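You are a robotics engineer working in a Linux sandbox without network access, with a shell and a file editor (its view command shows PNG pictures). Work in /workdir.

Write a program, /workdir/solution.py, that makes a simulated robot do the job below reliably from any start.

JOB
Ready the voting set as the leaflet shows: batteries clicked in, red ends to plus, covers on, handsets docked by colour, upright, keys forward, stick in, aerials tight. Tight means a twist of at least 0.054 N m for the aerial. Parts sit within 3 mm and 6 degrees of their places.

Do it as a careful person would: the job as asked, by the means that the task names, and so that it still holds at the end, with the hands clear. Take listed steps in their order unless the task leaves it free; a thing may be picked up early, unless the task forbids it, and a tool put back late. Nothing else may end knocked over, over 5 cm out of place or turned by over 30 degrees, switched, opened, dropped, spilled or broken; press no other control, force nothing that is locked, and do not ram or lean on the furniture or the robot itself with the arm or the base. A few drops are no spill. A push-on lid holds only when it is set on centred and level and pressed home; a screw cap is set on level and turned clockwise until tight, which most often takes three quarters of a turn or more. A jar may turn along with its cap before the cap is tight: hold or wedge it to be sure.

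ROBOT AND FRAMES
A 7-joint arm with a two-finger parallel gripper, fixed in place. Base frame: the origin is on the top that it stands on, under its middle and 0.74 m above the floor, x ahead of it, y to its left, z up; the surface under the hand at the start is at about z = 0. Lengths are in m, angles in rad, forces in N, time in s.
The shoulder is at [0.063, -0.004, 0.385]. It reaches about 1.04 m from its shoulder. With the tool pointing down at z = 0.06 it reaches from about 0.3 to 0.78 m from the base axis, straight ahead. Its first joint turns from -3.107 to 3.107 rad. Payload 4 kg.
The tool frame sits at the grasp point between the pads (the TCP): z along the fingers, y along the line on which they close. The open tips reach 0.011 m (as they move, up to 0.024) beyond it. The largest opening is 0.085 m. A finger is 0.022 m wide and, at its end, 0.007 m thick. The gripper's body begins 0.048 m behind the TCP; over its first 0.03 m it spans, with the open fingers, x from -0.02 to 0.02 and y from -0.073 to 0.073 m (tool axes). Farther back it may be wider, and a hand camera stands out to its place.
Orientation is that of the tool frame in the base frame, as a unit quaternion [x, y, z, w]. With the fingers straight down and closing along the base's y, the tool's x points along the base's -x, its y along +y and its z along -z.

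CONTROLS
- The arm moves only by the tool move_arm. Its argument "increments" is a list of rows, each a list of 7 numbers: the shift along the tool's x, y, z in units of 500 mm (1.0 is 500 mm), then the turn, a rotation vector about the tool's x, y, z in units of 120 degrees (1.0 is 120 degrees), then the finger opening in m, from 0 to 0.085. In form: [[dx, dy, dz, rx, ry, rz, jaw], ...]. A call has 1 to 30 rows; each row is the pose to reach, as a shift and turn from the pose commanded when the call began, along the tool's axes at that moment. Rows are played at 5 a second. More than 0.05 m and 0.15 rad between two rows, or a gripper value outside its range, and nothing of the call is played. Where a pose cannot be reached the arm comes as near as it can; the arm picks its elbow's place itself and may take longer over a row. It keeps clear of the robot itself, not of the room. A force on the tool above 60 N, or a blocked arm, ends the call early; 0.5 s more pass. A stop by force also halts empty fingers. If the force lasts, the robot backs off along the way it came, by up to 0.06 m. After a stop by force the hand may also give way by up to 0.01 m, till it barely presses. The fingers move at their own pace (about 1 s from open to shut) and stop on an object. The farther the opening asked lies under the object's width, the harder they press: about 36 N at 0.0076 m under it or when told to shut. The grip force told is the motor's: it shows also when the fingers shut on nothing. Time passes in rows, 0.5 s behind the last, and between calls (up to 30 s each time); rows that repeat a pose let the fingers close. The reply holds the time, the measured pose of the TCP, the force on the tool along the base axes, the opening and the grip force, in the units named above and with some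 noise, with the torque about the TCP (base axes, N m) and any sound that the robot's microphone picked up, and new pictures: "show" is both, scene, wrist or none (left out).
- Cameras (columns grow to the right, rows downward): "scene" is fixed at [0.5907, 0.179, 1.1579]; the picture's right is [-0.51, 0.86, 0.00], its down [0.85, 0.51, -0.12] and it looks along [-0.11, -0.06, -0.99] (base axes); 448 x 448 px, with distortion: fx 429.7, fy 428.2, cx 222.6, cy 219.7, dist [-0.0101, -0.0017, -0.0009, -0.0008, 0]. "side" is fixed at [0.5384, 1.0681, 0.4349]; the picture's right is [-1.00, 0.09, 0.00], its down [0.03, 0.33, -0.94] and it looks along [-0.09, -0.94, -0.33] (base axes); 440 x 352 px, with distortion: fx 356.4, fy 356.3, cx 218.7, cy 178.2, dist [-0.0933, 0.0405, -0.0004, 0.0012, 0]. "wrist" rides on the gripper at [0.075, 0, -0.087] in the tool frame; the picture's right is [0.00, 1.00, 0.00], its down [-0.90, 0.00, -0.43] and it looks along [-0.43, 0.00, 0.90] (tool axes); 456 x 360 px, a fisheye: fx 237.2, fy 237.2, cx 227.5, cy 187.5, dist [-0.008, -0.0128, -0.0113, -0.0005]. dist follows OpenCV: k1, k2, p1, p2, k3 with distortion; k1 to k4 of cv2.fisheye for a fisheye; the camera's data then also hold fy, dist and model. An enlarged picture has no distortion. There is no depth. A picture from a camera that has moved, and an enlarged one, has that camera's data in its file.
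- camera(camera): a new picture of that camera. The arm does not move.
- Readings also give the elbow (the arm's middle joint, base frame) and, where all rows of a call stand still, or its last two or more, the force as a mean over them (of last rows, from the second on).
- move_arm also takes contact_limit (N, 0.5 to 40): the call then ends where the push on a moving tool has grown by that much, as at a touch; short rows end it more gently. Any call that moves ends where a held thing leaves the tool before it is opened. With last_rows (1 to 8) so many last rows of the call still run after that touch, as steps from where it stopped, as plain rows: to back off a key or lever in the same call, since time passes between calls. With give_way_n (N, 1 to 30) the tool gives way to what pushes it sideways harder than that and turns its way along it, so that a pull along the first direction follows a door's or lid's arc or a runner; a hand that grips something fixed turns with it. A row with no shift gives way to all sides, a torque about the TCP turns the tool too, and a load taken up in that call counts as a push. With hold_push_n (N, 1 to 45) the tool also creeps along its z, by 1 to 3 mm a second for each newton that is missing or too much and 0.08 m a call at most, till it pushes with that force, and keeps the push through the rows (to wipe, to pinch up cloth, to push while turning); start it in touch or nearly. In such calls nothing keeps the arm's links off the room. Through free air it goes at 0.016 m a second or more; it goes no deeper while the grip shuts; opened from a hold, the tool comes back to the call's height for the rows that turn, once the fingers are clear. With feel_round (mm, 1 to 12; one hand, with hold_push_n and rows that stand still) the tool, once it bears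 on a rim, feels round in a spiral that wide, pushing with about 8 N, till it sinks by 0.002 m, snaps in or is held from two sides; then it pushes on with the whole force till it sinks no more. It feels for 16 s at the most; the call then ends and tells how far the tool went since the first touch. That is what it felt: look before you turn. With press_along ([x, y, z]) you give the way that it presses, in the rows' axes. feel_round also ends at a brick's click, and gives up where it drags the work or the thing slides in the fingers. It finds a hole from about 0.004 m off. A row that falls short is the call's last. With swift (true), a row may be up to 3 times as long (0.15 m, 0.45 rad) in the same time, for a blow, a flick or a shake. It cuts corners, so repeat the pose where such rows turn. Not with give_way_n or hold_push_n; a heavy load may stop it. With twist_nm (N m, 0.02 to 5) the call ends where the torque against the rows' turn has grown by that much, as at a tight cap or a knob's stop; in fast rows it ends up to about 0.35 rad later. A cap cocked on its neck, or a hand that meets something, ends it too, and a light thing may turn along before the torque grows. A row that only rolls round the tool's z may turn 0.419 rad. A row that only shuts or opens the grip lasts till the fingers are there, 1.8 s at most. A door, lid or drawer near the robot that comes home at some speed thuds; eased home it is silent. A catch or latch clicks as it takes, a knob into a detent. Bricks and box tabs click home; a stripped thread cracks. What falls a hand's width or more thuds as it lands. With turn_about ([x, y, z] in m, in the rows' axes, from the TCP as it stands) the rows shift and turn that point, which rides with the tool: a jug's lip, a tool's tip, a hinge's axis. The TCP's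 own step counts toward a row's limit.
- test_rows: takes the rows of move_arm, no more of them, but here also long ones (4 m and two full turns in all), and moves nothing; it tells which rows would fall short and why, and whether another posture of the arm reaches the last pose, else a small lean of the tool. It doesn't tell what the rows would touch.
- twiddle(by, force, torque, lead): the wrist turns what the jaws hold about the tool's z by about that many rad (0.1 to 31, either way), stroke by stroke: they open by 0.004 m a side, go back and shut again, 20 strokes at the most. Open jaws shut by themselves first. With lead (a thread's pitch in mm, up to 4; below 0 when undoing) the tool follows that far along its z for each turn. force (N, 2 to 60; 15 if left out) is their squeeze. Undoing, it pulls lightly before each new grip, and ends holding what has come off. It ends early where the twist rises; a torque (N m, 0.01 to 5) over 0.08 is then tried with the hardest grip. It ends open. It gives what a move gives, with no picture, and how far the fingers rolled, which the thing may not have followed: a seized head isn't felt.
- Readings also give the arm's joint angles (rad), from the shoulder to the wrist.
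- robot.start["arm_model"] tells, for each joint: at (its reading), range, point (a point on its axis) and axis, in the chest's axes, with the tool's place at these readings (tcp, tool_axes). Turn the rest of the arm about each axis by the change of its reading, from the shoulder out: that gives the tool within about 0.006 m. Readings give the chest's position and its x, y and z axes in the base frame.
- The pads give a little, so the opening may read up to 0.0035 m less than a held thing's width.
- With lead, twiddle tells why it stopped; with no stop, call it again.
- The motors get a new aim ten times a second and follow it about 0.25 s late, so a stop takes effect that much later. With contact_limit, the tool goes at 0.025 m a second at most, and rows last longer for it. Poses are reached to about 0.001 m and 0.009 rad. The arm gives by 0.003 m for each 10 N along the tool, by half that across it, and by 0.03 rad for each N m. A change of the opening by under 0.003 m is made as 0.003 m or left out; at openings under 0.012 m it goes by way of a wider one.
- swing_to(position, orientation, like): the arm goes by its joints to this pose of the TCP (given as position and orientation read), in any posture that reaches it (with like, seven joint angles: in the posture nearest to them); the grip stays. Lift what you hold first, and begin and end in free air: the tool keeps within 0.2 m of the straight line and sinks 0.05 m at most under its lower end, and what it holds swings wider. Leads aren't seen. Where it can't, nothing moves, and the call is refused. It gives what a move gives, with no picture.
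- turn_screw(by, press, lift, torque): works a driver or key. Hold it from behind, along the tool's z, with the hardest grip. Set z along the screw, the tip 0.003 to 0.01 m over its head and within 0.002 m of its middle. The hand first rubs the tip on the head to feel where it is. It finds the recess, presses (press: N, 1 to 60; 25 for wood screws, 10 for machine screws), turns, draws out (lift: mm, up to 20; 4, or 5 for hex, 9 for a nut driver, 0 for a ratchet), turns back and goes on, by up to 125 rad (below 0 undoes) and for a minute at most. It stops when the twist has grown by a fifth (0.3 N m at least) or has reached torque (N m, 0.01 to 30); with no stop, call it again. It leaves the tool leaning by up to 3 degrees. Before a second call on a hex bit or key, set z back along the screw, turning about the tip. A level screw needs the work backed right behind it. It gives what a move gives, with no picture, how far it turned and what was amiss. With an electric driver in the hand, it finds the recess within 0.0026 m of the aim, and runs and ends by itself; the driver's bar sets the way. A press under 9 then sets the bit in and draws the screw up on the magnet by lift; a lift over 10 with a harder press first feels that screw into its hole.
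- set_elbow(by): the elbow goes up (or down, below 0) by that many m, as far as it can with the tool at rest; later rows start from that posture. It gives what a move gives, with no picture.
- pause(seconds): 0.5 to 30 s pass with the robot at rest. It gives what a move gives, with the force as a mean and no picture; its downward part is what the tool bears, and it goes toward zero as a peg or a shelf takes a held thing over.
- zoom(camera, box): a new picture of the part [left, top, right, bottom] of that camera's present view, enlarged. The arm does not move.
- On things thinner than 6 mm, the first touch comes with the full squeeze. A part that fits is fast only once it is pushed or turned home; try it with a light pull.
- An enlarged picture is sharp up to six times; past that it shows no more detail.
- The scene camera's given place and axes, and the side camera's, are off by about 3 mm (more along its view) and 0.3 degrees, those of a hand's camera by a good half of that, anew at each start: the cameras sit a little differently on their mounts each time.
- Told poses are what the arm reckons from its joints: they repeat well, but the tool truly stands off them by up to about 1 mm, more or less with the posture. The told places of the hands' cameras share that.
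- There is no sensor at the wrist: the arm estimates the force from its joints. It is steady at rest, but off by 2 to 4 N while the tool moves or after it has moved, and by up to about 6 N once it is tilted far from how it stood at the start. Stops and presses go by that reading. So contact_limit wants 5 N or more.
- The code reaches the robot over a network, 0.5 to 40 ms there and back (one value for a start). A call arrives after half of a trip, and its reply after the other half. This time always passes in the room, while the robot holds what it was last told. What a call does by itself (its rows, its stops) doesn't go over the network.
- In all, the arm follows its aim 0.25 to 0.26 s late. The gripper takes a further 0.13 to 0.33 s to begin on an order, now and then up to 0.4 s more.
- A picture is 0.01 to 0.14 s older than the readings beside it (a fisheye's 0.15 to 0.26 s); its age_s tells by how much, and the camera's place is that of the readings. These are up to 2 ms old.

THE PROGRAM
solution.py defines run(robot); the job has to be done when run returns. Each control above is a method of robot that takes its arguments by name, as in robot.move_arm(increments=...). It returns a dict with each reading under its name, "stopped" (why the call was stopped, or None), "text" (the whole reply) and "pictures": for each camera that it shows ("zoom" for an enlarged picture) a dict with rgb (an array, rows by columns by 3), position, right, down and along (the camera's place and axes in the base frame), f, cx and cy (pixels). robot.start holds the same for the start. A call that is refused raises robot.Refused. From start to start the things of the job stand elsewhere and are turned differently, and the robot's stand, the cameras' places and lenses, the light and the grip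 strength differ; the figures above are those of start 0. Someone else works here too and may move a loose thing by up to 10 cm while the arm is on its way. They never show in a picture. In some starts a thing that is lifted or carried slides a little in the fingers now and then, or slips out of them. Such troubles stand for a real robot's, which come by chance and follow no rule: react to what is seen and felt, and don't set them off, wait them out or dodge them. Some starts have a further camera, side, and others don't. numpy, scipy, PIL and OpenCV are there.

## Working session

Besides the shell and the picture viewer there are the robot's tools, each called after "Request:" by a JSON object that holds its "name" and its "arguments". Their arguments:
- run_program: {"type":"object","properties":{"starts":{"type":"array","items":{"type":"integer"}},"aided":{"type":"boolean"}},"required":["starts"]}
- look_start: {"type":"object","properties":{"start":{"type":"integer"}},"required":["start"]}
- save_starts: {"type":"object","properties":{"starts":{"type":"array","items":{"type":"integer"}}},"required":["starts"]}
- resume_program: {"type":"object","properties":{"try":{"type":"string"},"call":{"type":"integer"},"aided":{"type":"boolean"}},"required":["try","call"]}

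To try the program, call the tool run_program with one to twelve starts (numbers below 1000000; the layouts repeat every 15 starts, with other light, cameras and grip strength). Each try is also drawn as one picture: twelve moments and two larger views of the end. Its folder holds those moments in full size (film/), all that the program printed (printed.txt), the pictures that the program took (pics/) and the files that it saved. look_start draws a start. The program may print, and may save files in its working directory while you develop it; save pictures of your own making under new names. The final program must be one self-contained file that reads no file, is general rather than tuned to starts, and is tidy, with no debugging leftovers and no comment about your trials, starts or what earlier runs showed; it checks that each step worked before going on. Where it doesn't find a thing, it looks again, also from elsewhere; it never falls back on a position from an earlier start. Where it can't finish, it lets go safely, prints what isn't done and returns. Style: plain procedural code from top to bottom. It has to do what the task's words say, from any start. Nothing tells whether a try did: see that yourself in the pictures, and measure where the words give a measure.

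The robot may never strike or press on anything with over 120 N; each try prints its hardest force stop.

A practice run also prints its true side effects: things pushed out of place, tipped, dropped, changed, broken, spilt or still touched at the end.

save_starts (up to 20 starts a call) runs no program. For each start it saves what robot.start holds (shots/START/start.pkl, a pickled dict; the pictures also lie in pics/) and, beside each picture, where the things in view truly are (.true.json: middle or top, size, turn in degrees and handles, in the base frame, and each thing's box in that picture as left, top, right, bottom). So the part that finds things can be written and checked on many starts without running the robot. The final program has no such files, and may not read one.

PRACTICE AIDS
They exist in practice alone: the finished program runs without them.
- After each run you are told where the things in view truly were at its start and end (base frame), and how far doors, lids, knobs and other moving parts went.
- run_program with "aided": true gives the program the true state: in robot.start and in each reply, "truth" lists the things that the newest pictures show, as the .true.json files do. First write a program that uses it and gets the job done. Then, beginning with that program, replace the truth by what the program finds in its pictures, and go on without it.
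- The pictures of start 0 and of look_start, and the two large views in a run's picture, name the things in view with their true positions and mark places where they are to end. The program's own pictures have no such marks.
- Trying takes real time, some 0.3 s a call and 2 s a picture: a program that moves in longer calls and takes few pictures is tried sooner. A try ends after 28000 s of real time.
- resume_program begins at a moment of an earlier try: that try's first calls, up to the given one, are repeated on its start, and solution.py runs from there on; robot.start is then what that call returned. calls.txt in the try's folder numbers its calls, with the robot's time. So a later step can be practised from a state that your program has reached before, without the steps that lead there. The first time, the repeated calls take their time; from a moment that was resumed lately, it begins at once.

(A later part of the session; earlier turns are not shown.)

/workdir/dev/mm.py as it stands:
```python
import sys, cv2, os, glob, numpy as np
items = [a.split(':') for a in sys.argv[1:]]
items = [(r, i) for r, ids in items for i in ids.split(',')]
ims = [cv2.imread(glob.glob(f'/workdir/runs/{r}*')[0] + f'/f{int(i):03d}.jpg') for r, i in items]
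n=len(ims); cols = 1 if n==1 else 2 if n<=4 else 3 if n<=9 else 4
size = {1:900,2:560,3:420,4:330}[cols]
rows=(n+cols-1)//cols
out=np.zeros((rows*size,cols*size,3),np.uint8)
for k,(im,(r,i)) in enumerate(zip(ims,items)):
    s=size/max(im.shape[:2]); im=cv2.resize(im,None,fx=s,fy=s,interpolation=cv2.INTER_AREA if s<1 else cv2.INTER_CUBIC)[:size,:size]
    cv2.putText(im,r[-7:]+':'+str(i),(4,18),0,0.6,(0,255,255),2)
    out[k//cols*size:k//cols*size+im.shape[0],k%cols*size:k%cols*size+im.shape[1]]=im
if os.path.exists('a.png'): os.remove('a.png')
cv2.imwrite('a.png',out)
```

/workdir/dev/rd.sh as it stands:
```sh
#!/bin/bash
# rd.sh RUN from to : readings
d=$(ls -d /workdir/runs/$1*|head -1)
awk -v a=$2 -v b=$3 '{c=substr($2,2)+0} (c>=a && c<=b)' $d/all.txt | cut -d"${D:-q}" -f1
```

Request:
{"name": "run_program", "arguments": {"starts": [123,124,125,126,127,128,129,130,131,132,133,134]}}

```text
start 123: the program ran to its end; ended at 1732 s after 1243 calls; force stops 0; side effects: none; picture: runs/049_start123/film.png
truly, at the start (base frame, m): voting dock middle [0.46, -0.027, 0.027], turned 35.0 degrees; blue voting handset middle [0.286, 0.04, 0.012], turned -74.0 degrees; green voting handset middle [0.183, -0.053, 0.012], turned -132.0 degrees; orange voting handset middle [0.386, 0.139, 0.012], turned -61.0 degrees; battery middle [0.602, 0.07, 0.007], turned -54.0 degrees; battery middle [0.455, 0.403, 0.007], turned 177.0 degrees; blue battery cover middle [0.784, 0.194, 0.006], turned 87.0 degrees; battery middle [0.35, 0.274, 0.007], turned -50.0 degrees; battery middle [0.547, 0.393, 0.007], turned -178.0 degrees; green battery cover middle [0.562, 0.154, 0.006], turned -116.0 degrees; battery middle [0.428, 0.284, 0.007], turned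 -141.0 degrees; battery middle [0.679, 0.175, 0.007], turned -170.0 degrees; orange battery cover middle [0.734, 0.291, 0.006], turned 79.0 degrees; aerial middle [0.238, -0.186, 0.05], turned -124.0 degrees; aerial middle [0.183, -0.269, 0.05], turned -124.0 degrees; receiver stick middle [0.211, -0.228, 0.035], turned -124.0 degrees
truly, at the end (base frame, m): voting dock middle [0.459, -0.028, 0.027], turned 35.0 degrees; blue voting handset middle [0.402, -0.086, 0.083], turned 125.0 degrees; green voting handset middle [0.468, -0.04, 0.083], turned 122.0 degrees; orange voting handset middle [0.534, 0.005, 0.083], turned 122.0 degrees; battery middle [0.409, -0.08, 0.086], turned 36.0 degrees; battery middle [0.461, -0.045, 0.086], turned 35.0 degrees; blue battery cover middle [0.399, -0.081, 0.086], turned -62.0 degrees; battery middle [0.541, 0.011, 0.086], turned 35.0 degrees; battery middle [0.475, -0.035, 0.086], turned 35.0 degrees; green battery cover middle [0.465, -0.035, 0.086], turned 93.0 degrees; battery middle [0.527, 0.0, 0.086], turned 121.0 degrees; battery middle [0.395, -0.091, 0.086], turned -149.0 degrees; orange battery cover middle [0.531, 0.01, 0.086], turned 19.0 degrees; aerial middle [0.339, -0.06, 0.091], turned -8.0 degrees; aerial middle [0.531, 0.074, 0.091], turned 39.0 degrees; receiver stick middle [0.468, 0.028, 0.058], turned -146.0 degrees
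batteries in the blue handset: the battery 3 slipped out of the fingers
the stick: the stick does not go in
the stick: the stick does not show clearly
The voting set is ready.

start 124: the program ran to its end; ended at 1495 s after 1110 calls; force stops 0; side effects: none; picture: runs/049_start124/film.png
truly, at the start (base frame, m): voting dock middle [0.67, -0.14, 0.027], turned 134.0 degrees; blue voting handset middle [0.638, -0.263, 0.012], turned -44.0 degrees; green voting handset middle [0.544, -0.407, 0.012], turned -73.0 degrees; orange voting handset middle [0.475, -0.172, 0.012], turned 84.0 degrees; battery middle [0.289, -0.13, 0.007], turned -24.0 degrees; battery middle [0.364, 0.082, 0.007], turned -159.0 degrees; blue battery cover middle [0.313, 0.182, 0.006], turned -68.0 degrees; battery middle [0.366, -0.305, 0.007], turned 141.0 degrees; battery middle [0.195, -0.189, 0.007], turned 106.0 degrees; green battery cover middle [0.481, 0.056, 0.006], turned 75.0 degrees; battery middle [0.507, -0.039, 0.007], turned 106.0 degrees; battery middle [0.386, 0.22, 0.007], turned -104.0 degrees; orange battery cover middle [0.477, 0.198, 0.006], turned -14.0 degrees; aerial middle [0.746, -0.32, 0.05], turned -45.0 degrees; aerial middle [0.817, -0.39, 0.05], turned -45.0 degrees; receiver stick middle [0.781, -0.355, 0.035], turned -45.0 degrees
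truly, at the end (base frame, m): voting dock middle [0.67, -0.139, 0.027], turned 134.0 degrees; blue voting handset middle [0.738, -0.185, 0.083], turned -136.0 degrees; green voting handset middle [0.681, -0.128, 0.083], turned -136.0 degrees; orange voting handset middle [0.624, -0.071, 0.083], turned -136.0 degrees; battery middle [0.743, -0.192, 0.086], turned 135.0 degrees; battery middle [0.675, -0.122, 0.086], turned -46.0 degrees; blue battery cover middle [0.733, -0.189, 0.086], turned -133.0 degrees; battery middle [0.618, -0.065, 0.086], turned -47.0 degrees; battery middle [0.731, -0.179, 0.086], turned -46.0 degrees; green battery cover middle [0.677, -0.133, 0.086], turned -136.0 degrees; battery middle [0.63, -0.078, 0.086], turned 135.0 degrees; battery middle [0.687, -0.135, 0.086], turned 135.0 degrees; orange battery cover middle [0.62, -0.075, 0.086], turned 54.0 degrees; aerial middle [0.721, -0.253, 0.091], turned 46.0 degrees; aerial middle [0.558, -0.085, 0.091], turned -44.0 degrees; receiver stick middle [0.613, -0.139, 0.058], turned -46.0 degrees
docking the orange handset: the orange handset slipped out of the fingers
The voting set is ready.

start 125: the program ran to its end; ended at 1427 s after 1040 calls; force stops 0; side effects: none; picture: runs/049_start125/film.png
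truly, at the start (base frame, m): voting dock middle [0.66, -0.171, 0.027], turned -52.0 degrees; blue voting handset middle [0.559, -0.303, 0.012], turned 132.0 degrees; green voting handset middle [0.667, -0.401, 0.012], turned -47.0 degrees; orange voting handset middle [0.456, -0.187, 0.012], turned -45.0 degrees; battery middle [0.29, 0.225, 0.007], turned -123.0 degrees; battery middle [0.453, 0.176, 0.007], turned -18.0 degrees; blue battery cover middle [0.304, 0.128, 0.006], turned 80.0 degrees; battery middle [0.51, 0.042, 0.007], turned -25.0 degrees; battery middle [0.272, -0.124, 0.007], turned -131.0 degrees; green battery cover middle [0.483, -0.038, 0.006], turned -106.0 degrees; battery middle [0.354, -0.204, 0.007], turned -127.0 degrees; battery middle [0.48, -0.325, 0.007], turned 50.0 degrees; orange battery cover middle [0.409, 0.091, 0.006], turned -43.0 degrees; aerial middle [0.72, -0.36, 0.05], turned -41.0 degrees; aerial middle [0.796, -0.426, 0.05], turned -41.0 degrees; receiver stick middle [0.758, -0.393, 0.035], turned -41.0 degrees
truly, at the end (base frame, m): voting dock middle [0.632, -0.168, 0.027], turned -57.0 degrees; blue voting handset middle [0.575, -0.111, 0.083], turned 34.0 degrees; green voting handset middle [0.619, -0.178, 0.083], turned 33.0 degrees; orange voting handset middle [0.663, -0.245, 0.083], turned 29.0 degrees; battery middle [0.58, -0.118, 0.086], turned 123.0 degrees; battery middle [0.615, -0.17, 0.086], turned 120.0 degrees; blue battery cover middle [0.58, -0.107, 0.086], turned 32.0 degrees; battery middle [0.625, -0.185, 0.086], turned 123.0 degrees; battery middle [0.57, -0.103, 0.086], turned 134.0 degrees; green battery cover middle [0.624, -0.174, 0.086], turned -146.0 degrees; battery middle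 [0.658, -0.237, 0.086], turned -57.0 degrees; battery middle [0.668, -0.252, 0.086], turned 29.0 degrees; orange battery cover middle [0.668, -0.241, 0.086], turned 5.0 degrees; aerial middle [0.603, -0.047, 0.091], turned -9.0 degrees; aerial middle [0.732, -0.243, 0.091], turned -10.0 degrees; receiver stick middle [0.687, -0.179, 0.058], turned -57.0 degrees
The voting set is ready.

start 126: the program ran to its end; ended at 1516 s after 1111 calls; force stops 0; side effects: none; picture: runs/049_start126/film.png
truly, at the start (base frame, m): voting dock middle [0.483, 0.014, 0.027], turned -134.0 degrees; blue voting handset middle [0.355, 0.058, 0.012], turned -143.0 degrees; green voting handset middle [0.233, 0.104, 0.012], turned -108.0 degrees; orange voting handset middle [0.449, 0.195, 0.012], turned -129.0 degrees; battery middle [0.693, 0.502, 0.007], turned 173.0 degrees; battery middle [0.67, 0.267, 0.007], turned 67.0 degrees; blue battery cover middle [0.789, 0.3, 0.006], turned -66.0 degrees; battery middle [0.336, 0.212, 0.007], turned -155.0 degrees; battery middle [0.725, 0.09, 0.007], turned 142.0 degrees; green battery cover middle [0.607, 0.185, 0.006], turned 101.0 degrees; battery middle [0.396, 0.386, 0.007], turned -93.0 degrees; battery middle [0.5, 0.347, 0.007], turned 174.0 degrees; orange battery cover middle [0.744, 0.168, 0.006], turned 45.0 degrees; aerial middle [0.314, -0.065, 0.05], turned -128.0 degrees; aerial middle [0.253, -0.144, 0.05], turned -128.0 degrees; receiver stick middle [0.283, -0.104, 0.035], turned -128.0 degrees
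truly, at the end (base frame, m): voting dock middle [0.483, 0.014, 0.027], turned -134.0 degrees; blue voting handset middle [0.526, 0.082, 0.083], turned -44.0 degrees; green voting handset middle [0.471, 0.025, 0.083], turned -44.0 degrees; orange voting handset middle [0.416, -0.034, 0.083], turned -46.0 degrees; battery middle [0.533, 0.088, 0.086], turned 46.0 degrees; battery middle [0.478, 0.031, 0.086], turned -133.0 degrees; blue battery cover middle [0.531, 0.078, 0.086], turned -129.0 degrees; battery middle [0.422, -0.028, 0.086], turned -126.0 degrees; battery middle [0.52, 0.075, 0.086], turned 45.0 degrees; green battery cover middle [0.476, 0.02, 0.086], turned 136.0 degrees; battery middle [0.466, 0.018, 0.086], turned 45.0 degrees; battery middle [0.41, -0.041, 0.086], turned 46.0 degrees; orange battery cover middle [0.42, -0.038, 0.086], turned 152.0 degrees; aerial middle [0.432, -0.1, 0.091], turned -175.0 degrees; aerial middle [0.594, 0.07, 0.091], turned -87.0 degrees; receiver stick middle [0.484, -0.042, 0.058], turned -134.0 degrees
docking the orange handset: the orange handset slipped out of the fingers
The voting set is ready.

start 127: the program ran to its end; ended at 1584 s after 1150 calls; force stops 0; side effects: none; picture: runs/049_start127/film.png
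truly, at the start (base frame, m): voting dock middle [0.475, 0.073, 0.027], turned -151.0 degrees; blue voting handset middle [0.336, 0.133, 0.012], turned -140.0 degrees; green voting handset middle [0.258, 0.171, 0.012], turned -142.0 degrees; orange voting handset middle [0.374, 0.389, 0.012], turned -32.0 degrees; battery middle [0.587, 0.506, 0.007], turned -13.0 degrees; battery middle [0.446, 0.229, 0.007], turned 19.0 degrees; blue battery cover middle [0.815, 0.375, 0.006], turned -161.0 degrees; battery middle [0.678, 0.348, 0.007], turned 30.0 degrees; battery middle [0.494, 0.281, 0.007], turned 14.0 degrees; green battery cover middle [0.621, 0.261, 0.006], turned -120.0 degrees; battery middle [0.746, 0.429, 0.007], turned 141.0 degrees; battery middle [0.479, 0.437, 0.007], turned 8.0 degrees; orange battery cover middle [0.743, 0.247, 0.006], turned 160.0 degrees; aerial middle [0.289, -0.09, 0.05], turned -119.0 degrees; aerial middle [0.241, -0.177, 0.05], turned -119.0 degrees; receiver stick middle [0.265, -0.133, 0.035], turned -119.0 degrees
truly, at the end (base frame, m): voting dock middle [0.475, 0.073, 0.027], turned -151.0 degrees; blue voting handset middle [0.538, 0.126, 0.083], turned -61.0 degrees; green voting handset middle [0.468, 0.087, 0.083], turned -61.0 degrees; orange voting handset middle [0.398, 0.048, 0.083], turned -61.0 degrees; battery middle [0.53, 0.121, 0.086], turned 28.0 degrees; battery middle [0.46, 0.083, 0.086], turned 28.0 degrees; blue battery cover middle [0.541, 0.12, 0.086], turned -115.0 degrees; battery middle [0.476, 0.091, 0.086], turned 27.0 degrees; battery middle [0.39, 0.043, 0.086], turned 28.0 degrees; green battery cover middle [0.471, 0.082, 0.086], turned -52.0 degrees; battery middle [0.546,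 0.13, 0.086], turned 28.0 degrees; battery middle [0.406, 0.052, 0.086], turned -151.0 degrees; orange battery cover middle [0.401, 0.043, 0.086], turned 112.0 degrees; aerial middle [0.393, -0.021, 0.091], turned -104.0 degrees; aerial middle [0.598, 0.093, 0.091], turned -104.0 degrees; receiver stick middle [0.46, 0.019, 0.058], turned -151.0 degrees
The voting set is ready.

start 128: the program ran to its end; ended at 1401 s after 988 calls; force stops 0; side effects: none; picture: runs/049_start128/film.png
truly, at the start (base frame, m): voting dock middle [0.532, -0.01, 0.027], turned -136.0 degrees; blue voting handset middle [0.324, 0.155, 0.012], turned -116.0 degrees; green voting handset middle [0.2, 0.052, 0.012], turned -125.0 degrees; orange voting handset middle [0.452, 0.229, 0.012], turned -25.0 degrees; battery middle [0.586, 0.42, 0.007], turned 54.0 degrees; battery middle [0.644, 0.258, 0.007], turned 21.0 degrees; blue battery cover middle [0.826, 0.295, 0.006], turned 168.0 degrees; battery middle [0.492, 0.409, 0.007], turned 36.0 degrees; battery middle [0.54, 0.369, 0.007], turned 82.0 degrees; green battery cover middle [0.599, 0.189, 0.006], turned -137.0 degrees; battery middle [0.481, 0.32, 0.007], turned -30.0 degrees; battery middle [0.717, 0.296, 0.007], turned 56.0 degrees; orange battery cover middle [0.711, 0.134, 0.006], turned -86.0 degrees; aerial middle [0.343, -0.21, 0.05], turned -155.0 degrees; aerial middle [0.253, -0.253, 0.05], turned -155.0 degrees; receiver stick middle [0.298, -0.232, 0.035], turned -155.0 degrees
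truly, at the end (base frame, m): voting dock middle [0.533, -0.009, 0.027], turned -135.0 degrees; blue voting handset middle [0.579, 0.058, 0.083], turned -46.0 degrees; green voting handset middle [0.522, 0.002, 0.083], turned -46.0 degrees; orange voting handset middle [0.465, -0.054, 0.083], turned -45.0 degrees; battery middle [0.585, 0.064, 0.086], turned -135.0 degrees; battery middle [0.472, -0.049, 0.086], turned 37.0 degrees; blue battery cover middle [0.583, 0.053, 0.086], turned 7.0 degrees; battery middle [0.516, -0.005, 0.086], turned 45.0 degrees; battery middle [0.529, 0.008, 0.086], turned 45.0 degrees; green battery cover middle [0.526, -0.002, 0.086], turned -134.0 degrees; battery middle [0.459, -0.061, 0.086], turned -135.0 degrees; battery middle [0.573, 0.051, 0.086], turned -135.0 degrees; orange battery cover middle [0.469, -0.059, 0.086], turned -44.0 degrees; aerial middle [0.479, -0.122, 0.091], turned -133.0 degrees; aerial middle [0.645, 0.043, 0.091], turned -88.0 degrees; receiver stick middle [0.532, -0.066, 0.058], turned -135.0 degrees
The voting set is ready.

start 129: the program ran to its end; ended at 1556 s after 1044 calls; force stops 0; side effects: vote cell4 on the floor; picture: runs/049_start129/film.png
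truly, at the start (base frame, m): voting dock middle [0.47, -0.031, 0.027], turned -118.0 degrees; blue voting handset middle [0.297, 0.038, 0.012], turned -120.0 degrees; green voting handset middle [0.201, -0.152, 0.012], turned -145.0 degrees; orange voting handset middle [0.33, 0.201, 0.012], turned -137.0 degrees; battery middle [0.401, 0.136, 0.007], turned -171.0 degrees; battery middle [0.872, 0.236, 0.007], turned 99.0 degrees; blue battery cover middle [0.686, 0.423, 0.006], turned -41.0 degrees; battery middle [0.69, 0.152, 0.007], turned -50.0 degrees; battery middle [0.689, 0.054, 0.007], turned 169.0 degrees; green battery cover middle [0.6, 0.122, 0.006], turned -132.0 degrees; battery middle [0.758, 0.165, 0.007], turned -34.0 degrees; battery middle [0.444, 0.336, 0.007], turned 85.0 degrees; orange battery cover middle [0.697, 0.233, 0.006], turned -142.0 degrees; aerial middle [0.344, -0.232, 0.05], turned -165.0 degrees; aerial middle [0.247, -0.257, 0.05], turned -165.0 degrees; receiver stick middle [0.296, -0.245, 0.035], turned -165.0 degrees
truly, at the end (base frame, m): voting dock middle [0.47, -0.031, 0.027], turned -118.0 degrees; blue voting handset middle [0.394, -0.373, 0.012], turned 150.0 degrees; green voting handset middle [0.427, 0.379, 0.012], turned -61.0 degrees; orange voting handset middle [0.339, 0.204, 0.012], turned -137.0 degrees; battery middle [0.343, 0.196, 0.012], turned -136.0 degrees; battery middle [0.387, -0.379, 0.012], turned 149.0 degrees; blue battery cover middle [0.686, 0.423, 0.006], turned -41.0 degrees; battery middle [0.436, 0.381, 0.012], turned -61.0 degrees; battery middle [0.172, -0.775, -0.733], turned 13.0 degrees; green battery cover middle [0.6, 0.122, 0.006], turned -132.0 degrees; battery middle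 [0.421, 0.372, 0.012], turned -60.0 degrees; battery middle [0.331, 0.209, 0.012], turned -136.0 degrees; orange battery cover middle [0.697, 0.233, 0.006], turned -142.0 degrees; aerial middle [0.344, -0.232, 0.05], turned -165.0 degrees; aerial middle [0.247, -0.257, 0.05], turned -165.0 degrees; receiver stick middle [0.296, -0.245, 0.035], turned -165.0 degrees
batteries in the orange handset: the battery 3 slipped out of the fingers
batteries in the green handset: the green handset slipped out of the fingers
batteries in the blue handset: the battery 1 slipped out of the fingers
batteries in the blue handset: the battery 1 slipped out of the fingers
batteries in the blue handset: no further battery has been found
batteries in the blue handset: no further battery has been found
batteries in the blue handset: no further battery has been found
batteries in the blue handset: no further battery has been found
batteries in the blue handset: no further battery has been found
batteries in the blue handset: no further battery has been found
batteries in the blue handset: no further battery has been found
batteries in the blue handset: no further battery has been found
batteries in the blue handset: no further battery has been found
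batteries in the blue handset: no further battery has been found
batteries in the blue handset: no further battery has been found
batteries in the blue handset: no further battery has been found
Not done: batteries in the blue handset; the orange cover; the green cover; the blue cover; bringing the dock within reach; docking the orange handset; docking the green handset; docking the blue handset; the stick; the left aerial; the right aerial

start 130: the program ran to its end; ended at 1505 s after 1067 calls; force stops 0; side effects: none; picture: runs/049_start130/film.png
truly, at the start (base frame, m): voting dock middle [0.38, -0.117, 0.027], turned -116.0 degrees; blue voting handset middle [0.229, 0.023, 0.012], turned -22.0 degrees; green voting handset middle [0.099, -0.201, 0.012], turned -114.0 degrees; orange voting handset middle [0.293, 0.122, 0.012], turned 108.0 degrees; battery middle [0.422, 0.089, 0.007], turned -31.0 degrees; battery middle [0.397, 0.37, 0.007], turned -179.0 degrees; blue battery cover middle [0.69, 0.236, 0.006], turned -137.0 degrees; battery middle [0.413, 0.27, 0.007], turned 168.0 degrees; battery middle [0.566, 0.385, 0.007], turned -23.0 degrees; green battery cover middle [0.509, 0.067, 0.006], turned -149.0 degrees; battery middle [0.609, 0.037, 0.007], turned -48.0 degrees; battery middle [0.603, 0.159, 0.007], turned 162.0 degrees; orange battery cover middle [0.7, 0.109, 0.006], turned 161.0 degrees; aerial middle [0.25, -0.304, 0.05], turned -129.0 degrees; aerial middle [0.187, -0.382, 0.05], turned -129.0 degrees; receiver stick middle [0.219, -0.343, 0.035], turned -129.0 degrees
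truly, at the end (base frame, m): voting dock middle [0.38, -0.116, 0.027], turned -116.0 degrees; blue voting handset middle [0.402, -0.038, 0.083], turned -28.0 degrees; green voting handset middle [0.366, -0.109, 0.083], turned -26.0 degrees; orange voting handset middle [0.331, -0.181, 0.083], turned -26.0 degrees; battery middle [0.363, -0.117, 0.086], turned 56.0 degrees; battery middle [0.328, -0.19, 0.086], turned -114.0 degrees; blue battery cover middle [0.407, -0.041, 0.086], turned 65.0 degrees; battery middle [0.335, -0.174, 0.086], turned -114.0 degrees; battery middle [0.371, -0.101, 0.086], turned -116.0 degrees; green battery cover middle [0.372, -0.111, 0.086], turned 154.0 degrees; battery middle [0.406, -0.03, 0.086], turned -116.0 degrees; battery middle [0.398, -0.046, 0.086], turned 64.0 degrees; orange battery cover middle [0.337, -0.184, 0.086], turned -91.0 degrees; aerial middle [0.47, -0.03, 0.091], turned -113.0 degrees; aerial middle [0.366, -0.24, 0.091], turned -114.0 degrees; receiver stick middle [0.399, -0.17, 0.058], turned -117.0 degrees
docking the blue handset: the blue handset slipped out of the fingers
The voting set is ready.

start 131: the program ran to its end; ended at 1450 s after 1075 calls; force stops 0; side effects: none; picture: runs/049_start131/film.png
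truly, at the start (base frame, m): voting dock middle [0.513, 0.015, 0.027], turned -144.0 degrees; blue voting handset middle [0.341, 0.106, 0.012], turned 122.0 degrees; green voting handset middle [0.229, -0.002, 0.012], turned -124.0 degrees; orange voting handset middle [0.391, 0.317, 0.012], turned -71.0 degrees; battery middle [0.466, 0.229, 0.007], turned 37.0 degrees; battery middle [0.482, 0.176, 0.007], turned -102.0 degrees; blue battery cover middle [0.782, 0.361, 0.006], turned 90.0 degrees; battery middle [0.752, 0.174, 0.007], turned 28.0 degrees; battery middle [0.565, 0.459, 0.007], turned 34.0 degrees; green battery cover middle [0.616, 0.196, 0.006], turned -45.0 degrees; battery middle [0.805, 0.15, 0.007], turned 35.0 degrees; battery middle [0.513, 0.35, 0.007], turned 136.0 degrees; orange battery cover middle [0.695, 0.244, 0.006], turned -114.0 degrees; aerial middle [0.364, -0.109, 0.05], turned -103.0 degrees; aerial middle [0.342, -0.206, 0.05], turned -103.0 degrees; receiver stick middle [0.353, -0.157, 0.035], turned -103.0 degrees
truly, at the end (base frame, m): voting dock middle [0.513, 0.014, 0.027], turned -145.0 degrees; blue voting handset middle [0.57, 0.073, 0.083], turned -59.0 degrees; green voting handset middle [0.505, 0.027, 0.083], turned -56.0 degrees; orange voting handset middle [0.438, -0.02, 0.083], turned -55.0 degrees; battery middle [0.446, -0.015, 0.086], turned -144.0 degrees; battery middle [0.512, 0.031, 0.086], turned -145.0 degrees; blue battery cover middle [0.573, 0.068, 0.086], turned 132.0 degrees; battery middle [0.498, 0.021, 0.086], turned 35.0 degrees; battery middle [0.577, 0.078, 0.086], turned -146.0 degrees; green battery cover middle [0.508, 0.022, 0.086], turned -45.0 degrees; battery middle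 [0.563, 0.068, 0.086], turned 34.0 degrees; battery middle [0.431, -0.025, 0.086], turned 34.0 degrees; orange battery cover middle [0.441, -0.025, 0.086], turned -63.0 degrees; aerial middle [0.633, 0.047, 0.091], turned -97.0 degrees; aerial middle [0.442, -0.088, 0.091], turned -98.0 degrees; receiver stick middle [0.504, -0.042, 0.058], turned -145.0 degrees
UNEXPECTED Refused
docking the green handset: row 1 steps farther than a row can; nothing moved
The voting set is ready.

start 132: the program ran to its end; ended at 1465 s after 1071 calls; force stops 0; side effects: none; picture: runs/049_start132/film.png
truly, at the start (base frame, m): voting dock middle [0.443, -0.006, 0.027], turned -135.0 degrees; blue voting handset middle [0.349, 0.077, 0.012], turned -138.0 degrees; green voting handset middle [0.195, 0.046, 0.012], turned -147.0 degrees; orange voting handset middle [0.399, 0.28, 0.012], turned -165.0 degrees; battery middle [0.667, 0.077, 0.007], turned -30.0 degrees; battery middle [0.582, 0.458, 0.007], turned 46.0 degrees; blue battery cover middle [0.777, 0.406, 0.006], turned -102.0 degrees; battery middle [0.836, 0.181, 0.007], turned 166.0 degrees; battery middle [0.609, 0.241, 0.007], turned 46.0 degrees; green battery cover middle [0.607, 0.153, 0.006], turned -110.0 degrees; battery middle [0.478, 0.2, 0.007], turned 0.0 degrees; battery middle [0.42, 0.156, 0.007], turned 16.0 degrees; orange battery cover middle [0.715, 0.189, 0.006], turned -111.0 degrees; aerial middle [0.324, -0.181, 0.05], turned -152.0 degrees; aerial middle [0.235, -0.228, 0.05], turned -152.0 degrees; receiver stick middle [0.279, -0.205, 0.035], turned -152.0 degrees
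truly, at the end (base frame, m): voting dock middle [0.443, -0.006, 0.027], turned -135.0 degrees; blue voting handset middle [0.489, 0.061, 0.083], turned -45.0 degrees; green voting handset middle [0.432, 0.005, 0.083], turned -46.0 degrees; orange voting handset middle [0.375, -0.052, 0.083], turned -45.0 degrees; battery middle [0.439, 0.011, 0.086], turned -135.0 degrees; battery middle [0.426, -0.002, 0.086], turned -135.0 degrees; blue battery cover middle [0.494, 0.057, 0.086], turned -38.0 degrees; battery middle [0.496, 0.067, 0.086], turned -132.0 degrees; battery middle [0.483, 0.054, 0.086], turned 44.0 degrees; green battery cover middle [0.436, 0.0, 0.086], turned -44.0 degrees; battery middle [0.369, -0.059, 0.086], turned 44.0 degrees; battery middle [0.382, -0.046, 0.086], turned 44.0 degrees; orange battery cover middle [0.379, -0.056, 0.086], turned -46.0 degrees; aerial middle [0.389, -0.118, 0.091], turned -132.0 degrees; aerial middle [0.556, 0.046, 0.091], turned -133.0 degrees; receiver stick middle [0.443, -0.062, 0.058], turned -136.0 degrees
batteries in the green handset: the battery 5 was not between the fingers
The voting set is ready.

start 133: the program ran to its end; ended at 1671 s after 1236 calls; force stops 0; side effects: none; picture: runs/049_start133/film.png
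truly, at the start (base frame, m): voting dock middle [0.399, -0.008, 0.027], turned -150.0 degrees; blue voting handset middle [0.31, 0.113, 0.012], turned -133.0 degrees; green voting handset middle [0.17, 0.138, 0.012], turned -168.0 degrees; orange voting handset middle [0.344, 0.262, 0.012], turned -124.0 degrees; battery middle [0.792, 0.236, 0.007], turned 143.0 degrees; battery middle [0.29, 0.378, 0.007], turned -164.0 degrees; blue battery cover middle [0.686, 0.462, 0.006], turned 157.0 degrees; battery middle [0.478, 0.426, 0.007], turned -88.0 degrees; battery middle [0.699, 0.091, 0.007], turned -159.0 degrees; green battery cover middle [0.535, 0.182, 0.006], turned -94.0 degrees; battery middle [0.723, 0.17, 0.007], turned 41.0 degrees; battery middle [0.263, 0.182, 0.007], turned 150.0 degrees; orange battery cover middle [0.621, 0.126, 0.006], turned -150.0 degrees; aerial middle [0.27, -0.168, 0.05], turned -165.0 degrees; aerial middle [0.173, -0.194, 0.05], turned -165.0 degrees; receiver stick middle [0.221, -0.181, 0.035], turned -165.0 degrees
truly, at the end (base frame, m): voting dock middle [0.398, -0.009, 0.027], turned -150.0 degrees; blue voting handset middle [0.46, 0.045, 0.083], turned -60.0 degrees; green voting handset middle [0.39, 0.005, 0.083], turned -59.0 degrees; orange voting handset middle [0.322, -0.036, 0.083], turned -59.0 degrees; battery middle [0.468, 0.049, 0.086], turned -149.0 degrees; battery middle [0.33, -0.032, 0.086], turned 30.0 degrees; blue battery cover middle [0.463, 0.04, 0.086], turned -87.0 degrees; battery middle [0.314, -0.041, 0.086], turned 64.0 degrees; battery middle [0.383, 0.0, 0.086], turned -146.0 degrees; green battery cover middle [0.394, 0.0, 0.086], turned 118.0 degrees; battery middle [0.399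, 0.009, 0.086], turned -148.0 degrees; battery middle [0.453, 0.04, 0.086], turned 29.0 degrees; orange battery cover middle [0.325, -0.041, 0.086], turned -147.0 degrees; aerial middle [0.318, -0.104, 0.091], turned -157.0 degrees; aerial middle [0.52, 0.014, 0.091], turned -149.0 degrees; receiver stick middle [0.384, -0.064, 0.058], turned -150.0 degrees
batteries in the green handset: the battery 5 slipped out of the fingers
the right aerial: the aerial 2 slipped out of the fingers
The voting set is ready.

start 134: the program ran to its end; ended at 1444 s after 1018 calls; force stops 0; side effects: none; picture: runs/049_start134/film.png
truly, at the start (base frame, m): voting dock middle [0.384, -0.076, 0.027], turned -134.0 degrees; blue voting handset middle [0.21, 0.012, 0.012], turned 124.0 degrees; green voting handset middle [0.129, -0.153, 0.012], turned -111.0 degrees; orange voting handset middle [0.326, 0.178, 0.012], turned -55.0 degrees; battery middle [0.656, 0.323, 0.007], turned -11.0 degrees; battery middle [0.69, 0.022, 0.007], turned -74.0 degrees; blue battery cover middle [0.838, 0.203, 0.006], turned -168.0 degrees; battery middle [0.419, 0.372, 0.007], turned 34.0 degrees; battery middle [0.533, 0.021, 0.007], turned -54.0 degrees; green battery cover middle [0.606, 0.073, 0.006], turned -145.0 degrees; battery middle [0.502, 0.359, 0.007], turned -161.0 degrees; battery middle [0.489, 0.442, 0.007], turned 12.0 degrees; orange battery cover middle [0.64, 0.199, 0.006], turned -68.0 degrees; aerial middle [0.291, -0.25, 0.05], turned -169.0 degrees; aerial middle [0.193, -0.27, 0.05], turned -169.0 degrees; receiver stick middle [0.242, -0.26, 0.035], turned -169.0 degrees
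truly, at the end (base frame, m): voting dock middle [0.384, -0.075, 0.027], turned -134.0 degrees; blue voting handset middle [0.428, -0.007, 0.083], turned -44.0 degrees; green voting handset middle [0.372, -0.064, 0.083], turned -46.0 degrees; orange voting handset middle [0.317, -0.122, 0.083], turned -48.0 degrees; battery middle [0.379, -0.058, 0.086], turned 154.0 degrees; battery middle [0.422, -0.014, 0.086], turned -134.0 degrees; blue battery cover middle [0.432, -0.012, 0.086], turned -55.0 degrees; battery middle [0.311, -0.128, 0.086], turned 46.0 degrees; battery middle [0.434, -0.001, 0.086], turned -133.0 degrees; green battery cover middle [0.377, -0.068, 0.086], turned 112.0 degrees; battery middle [0.324, -0.115, 0.086], turned -134.0 degrees; battery middle [0.366, -0.071, 0.086], turned 46.0 degrees; orange battery cover middle [0.321, -0.126, 0.086], turned -98.0 degrees; aerial middle [0.333, -0.189, 0.091], turned -129.0 degrees; aerial middle [0.495, -0.02, 0.091], turned -132.0 degrees; receiver stick middle [0.385, -0.132, 0.058], turned -133.0 degrees
The voting set is ready.
```

```bash
cd /workdir/dev; n=$(grep -n "battery 1 slipped" ../runs/049_start129/log.txt | head -1 | cut -d: -f1); sed -n "$((n-26)),$((n+40))p" ../runs/049_start129/log.txt | grep -v -E "top lead|press |-> 0" | sed -e 's/^ *//' -e 's/-0\.0\b/0/g' | cut -c1-170
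```

```text
395.8 c307     !!  ['heard: snap'] z 42.7 F [2.2, -0.5, 5.3] w 0.0
398.2 c310   move_aside blue handset list
398.2 c310    take blue handset fn
407.3 c317     locate f029 blue handset d [-0.4 -0.4 -0.6 0.0 0 -0.1] share 0.90 at [226.7 59.5 10.9 0.0 0 61.7]
419.7 c326     -> {pitch=-0.524 offset=0.000 width=0.050 opening=0.066 cost=0.579 total=0.710}
419.7 c326    set_down [390.0 -370.0 11.5 0.0 0.0 -30.0]
419.7 c326     line_up fn
419.7 c326      low way len 0.53 top 0.146 1.0s q [-0.73, 1.2, 0.11, 0.99, 0.02, 1.46, 0.25]
427.4 c328      followed miss 0.0008 q [-0.62, 1.22, 0.39, 1.0, -0.22, 1.47, 0.4]
428.5 c330      regard f030 blue handset d [-0.5 0.1 0.4 0.0 -0.2 0.0] share 0.86 at [389.0 -369.2 72.4 0 -0.1 -29.9]
428.5 c331      -> [390.0 -370.0 11.5 0.0 0.0 -30.0]
437.0 c339     let_go
438.6 c340      -> blue handset
444.6 c345   locate f031 blue handset d [-0.7 -0.4 -0.3 0.0 0.0 -179.9] share 0.97 at [390.1 -370.0 11.2 0 0.0 149.6]
444.6 c345   take battery 1 fn
453.2 c352    locate f032 battery 1 d [0.6 0.7 0.2 0.0 0.0 -0.3] share 0.84 at [689.4 53.6 7.3 0 0.0 168.9]
464.3 c361    -> {pitch=0.000 offset=0.000 width=0.014 opening=0.030 cost=0.002 total=0.074}
464.3 c361   line_up fn blue handset
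464.3 c361    low way len 0.51 top 0.100 0.8s q [-0.83, 0.83, 0, 1.7, 0.0, 0.61, 0.3]
466.7 c362    !! stopped in row 6: the held thing left the tool; the commanded pose is now the measured one [] z 90.6 F [-0.1, 1.6, 1.5] w 0.0048
468.2 c363    trouble the battery 1 slipped out of the fingers
469.8 c364   survey
473.8 c370    fallen f033 battery 1 [647.6 -40.9 7.0 -16.4 -178.5 8.5] yaw 170 tilt 175 truth None 0.9s
473.8 c370    overview f034
473.8 c370    examine battery 1
493.5 c380     fallen f035 battery 1 [647.0 -41.1 7.0 -18.4 -179.0 -0.3] yaw 168 tilt 180 truth None 1.6s
493.5 c380   take battery 1 fn
499.6 c385    locate f036 battery 1 d [0.0 -0.5 0.1 0.0 0 -0.3] share 0.84 at [647.7 -41.3 7.2 0 0.0 168.4]
509.3 c392    -> {pitch=0.000 offset=0.000 width=0.014 opening=0.030 cost=0.852 total=1.474}
509.3 c392   line_up fn blue handset
509.3 c392    low way len 0.43 top 0.100 0.8s q [-0.74, 0.84, 0.2, 1.69, -0.26, 0.63, -2.59]
529.3 c399    !! stopped in row 11: the held thing left the tool; the commanded pose is now the measured one [] z 100.2 F [1.2, 0.8, 0.6] w 0.004
530.8 c400    trouble the battery 1 slipped out of the fingers
532.4 c401   !!  ['heard: thud'] z 160.7 F [-0.3, 1.3, -0.5] w 0.004
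532.4 c401   survey
540.7 c407    fallen f037 battery 1 None  truth None 0.1s
540.7 c407    fallen f038 battery 1 None  truth None 0.1s
540.7 c407    overview f039
544.8 c413    fallen f040 battery 1 None  truth None 0.1s
544.8 c413    fallen f041 battery 1 None  truth None 0.1s
544.8 c413    overview f042
550.5 c416    fallen f043 battery 1 None  truth None 0.1s
550.5 c416    fallen f044 battery 1 None  truth None 0.0s
550.5 c416    overview f045
558.0 c419    fallen f046 battery 1 None  truth None 0.1s
558.0 c419    fallen f047 battery 1 None  truth None 0.1s
558.0 c419    overview f048
571.7 c422    fallen f049 battery 1 None  truth None 0.1s
571.7 c422    fallen f050 battery 1 None  truth None 0.0s
571.7 c422    overview f051
577.5 c425    fallen f052 battery 1 None  truth None 0.1s
577.5 c425    fallen f053 battery 1 None  truth None 0.1s
577.5 c425    overview f054
581.2 c428    fallen f055 battery 1 None  truth None 0.1s
581.2 c428    fallen f056 battery 1 None  truth None 0.1s
581.2 c428    overview f057
585.2 c431    fallen f058 battery 1 None  truth None 0.1s
585.2 c431    fallen f059 battery 1 None  truth None 0.1s
585.2 c431    overview f060
591.9 c435    fallen f061 battery 1 None  truth None 0.1s
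591.9 c435    fallen f062 battery 1 None  truth None 0.1s
```

```bash
cd /workdir/dev; n=$(grep -n "REFUSED move_arm" ../runs/049_start131/log.txt | head -1 | cut -d: -f1); sed -n "$((n-7)),$((n+30))p" ../runs/049_start131/log.txt | grep -v -E "top lead|press |-> 0|\^\^|File|^ *(return|step|r = |note)" | sed -e 's/^ *//' -e 's/-0\.0\b/0/g' | cut -c1-170
```

```text
774.0 c701     -> {pitch=0.524 offset=0.000 width=0.050 opening=0.066 cost=0.772 total=1.026}
774.0 c701    set_down [350.0 -350.0 62.0 0 -90.0 0]
774.0 c701     line_up fn
774.0 c701      low way len 0.05 top 0.129 0.4s q [-1.51, 1.04, 0.05, 2.15, -1.62, 1.09, 0.03]
787.0 c706      followed miss 0.0024 q [-1.77, 1.07, -0.29, 2.14, 1.56, -0.79, -3.06]
788.1 c708      regard f046 green handset d [-0.4 0.2 0.4 0 -0.6 -0.1] share 0.97 at [348.8 -351.4 122.6 -1.1 -90.6 0.2]
788.1 c709      -> [350.0 -350.0 62.0 0 -90.0 0]
789.8 c712     REFUSED move_arm row 1 steps farther than a row can; nothing moved
789.8 c712   Traceback (caught) Traceback (most recent call last):
fetch(name, UPRIGHT, suits, goals)
move_aside(name, [how])
set_down(plan["goal"])
settle(moved(tool, 0.003 * Z), foot())
play([shift(*step) @ turn(angles)] * 2)
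reply = getattr(self._robot, name)(**k)
```

```bash
cd /workdir/dev; ./rd.sh 049_start129 391 401 | cut -c1-130; grep -E " c39[2-9] | c400 " ../runs/049_start129/all.txt | sed 's/.* q /q /'; ./rd.sh 049_start131 706 714 | cut -c1-130;  grep -E " c7(0[6-9]|1[0-4]) " ../runs/049_start131/all.txt | sed 's/.* q /q /'; python3 mm.py 049_start129:34,39
```

```text
507.7 c391 [647.3 -40.9 28.4 18.0 178.9 0.0] F [0.9, 0.7, 0.2] M [0.13, -0.03, -0.21] w 0.014 29.8 
509.3 c392 [647.1 -41.1 88.5 18.0 178.9 0.0] F [1.3, 2.3, -0.1] M [-0.11, 0.09, -0.39] w 0.014 29.8 
513.4 c393 [578.5 -124.9 91.0 127.8 126.3 0.2] F [1.1, 0.7, -0.3] M [-0.03, 0.15, -0.17] w 0.014 29.3 
516.7 c394 [512.1 -192.4 93.1 -179.1 -16.4 -0.4] F [-0.6, 1.2, -0.1] M [0.09, -0.08, -0.11] w 0.014 29.6 
520.1 c395 [461.1 -255.2 96.4 -148.3 101.8 -0.4] F [0.4, 0.9, 0.9] M [0.1, 0.05, -0.2] w 0.014 29.0 
521.6 c396 [461.1 -255.3 96.2 -148.0 102.3 -0.4] F [0.5, 0.2, -0.2] M [0.03, 0.17, -0.21] w 0.014 30.0 
525.0 c397 [417.5 -322.1 99.0 -49.7 172.9 -0.5] F [0.7, 0.5, 0.6] M [0.13, 0.13, -0.13] w 0.014 29.7 
526.6 c398 [417.7 -322.0 98.9 -50.0 172.8 -0.7] F [1.9, -0.4, 1.1] M [0.03, 0.21, -0.14] w 0.014 29.5 
529.3 c399 [382.4 -376.0 100.2 46.9 173.5 0.0] F [1.2, 0.8, 0.6] M [0.05, 0.02, -0.14] w 0.004 0.1 
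530.8 c400 [382.4 -375.8 100.3 46.8 173.6 0.0] F [1.3, 0.8, 0.6] M [0.03, 0.01, -0.15] w 0.004 0.1 
532.4 c401 [381.9 -375.5 160.7 46.8 173.6 0.0] F [-0.3, 1.3, -0.5] M [-0.11, -0.04, -0.34] w 0.004 0.1 
q [-0.23, 1.037, -0.312, 1.295, 0.358, 0.86, 2.77]
q [-0.23, 0.908, 0.012, 1.545, -0.012, 0.682, 1.806]
q [-0.185, 0.866, 0.351, 1.716, -0.461, 0.639, 0.979]
q [-0.148, 0.911, 0.67, 1.78, -0.812, 0.745, 0.056]
q [-0.344, 0.838, 0.351, 1.773, -0.464, 0.609, -0.237]
q [-0.311, 0.915, 0.681, 1.763, -0.808, 0.757, -1.166]
q [-0.508, 0.84, 0.354, 1.754, -0.454, 0.621, -1.454]
q [-0.478, 0.918, 0.634, 1.705, -0.744, 0.775, -2.19]
q [-0.478, 0.918, 0.634, 1.705, -0.744, 0.773, -2.189]
787.0 c706 [334.6 -351.8 130.1 0.7 120.0 -1.0] F [3.1, -1.4, -0.1] M [0.12, 0.18, 0.15] w 0.05 24.4 
788.1 c707 [334.6 -351.3 129.8 0.7 120.1 -1.0] F [1.7, -1.3, 0.9] M [0.1, 0.2, 0.13] w 0.05 24.0 
789.0 c710 [336.5 -350.6 130.6 0.7 120.1 -1.0] F [3.7, -0.1, 2.4] M [0.01, 0.46, 0.03] w 0.05 24.3 
789.8 c711 [336.5 -350.5 130.5 0.7 120.1 -1.0] F [3.7, -0.1, 2.4] M [0.01, 0.47, 0.02] w 0.05 24.6 
793.4 c713 [332.8 -323.0 93.6 34.5 -161.8 13.9] F [0.3, -0.8, -1.5] M [0.21, 0.05, -0.07] w 0.05 24.4 
794.5 c714 [356.6 -346.8 84.7 37.9 -144.9 10.7] F [-0.5, 0.1, -3.2] M [0.09, 0.28, 0.05] w 0.05 24.5 
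q [-1.773, 1.073, -0.291, 2.145, 1.564, -0.791, -3.065]
q [-1.773, 1.075, -0.291, 2.147, 1.56, -0.791, -3.061]
q [-1.745, 1.066, -0.26, 2.15, 1.546, -0.819, -3.06]
q [-1.745, 1.066, -0.262, 2.15, 1.546, -0.819, -3.06]
q [-0.656, 0.796, 0.003, 1.946, 0.621, 0.517, -2.627]
q [-0.559, 0.977, -0.005, 1.623, 0.611, 0.916, -2.543]
```

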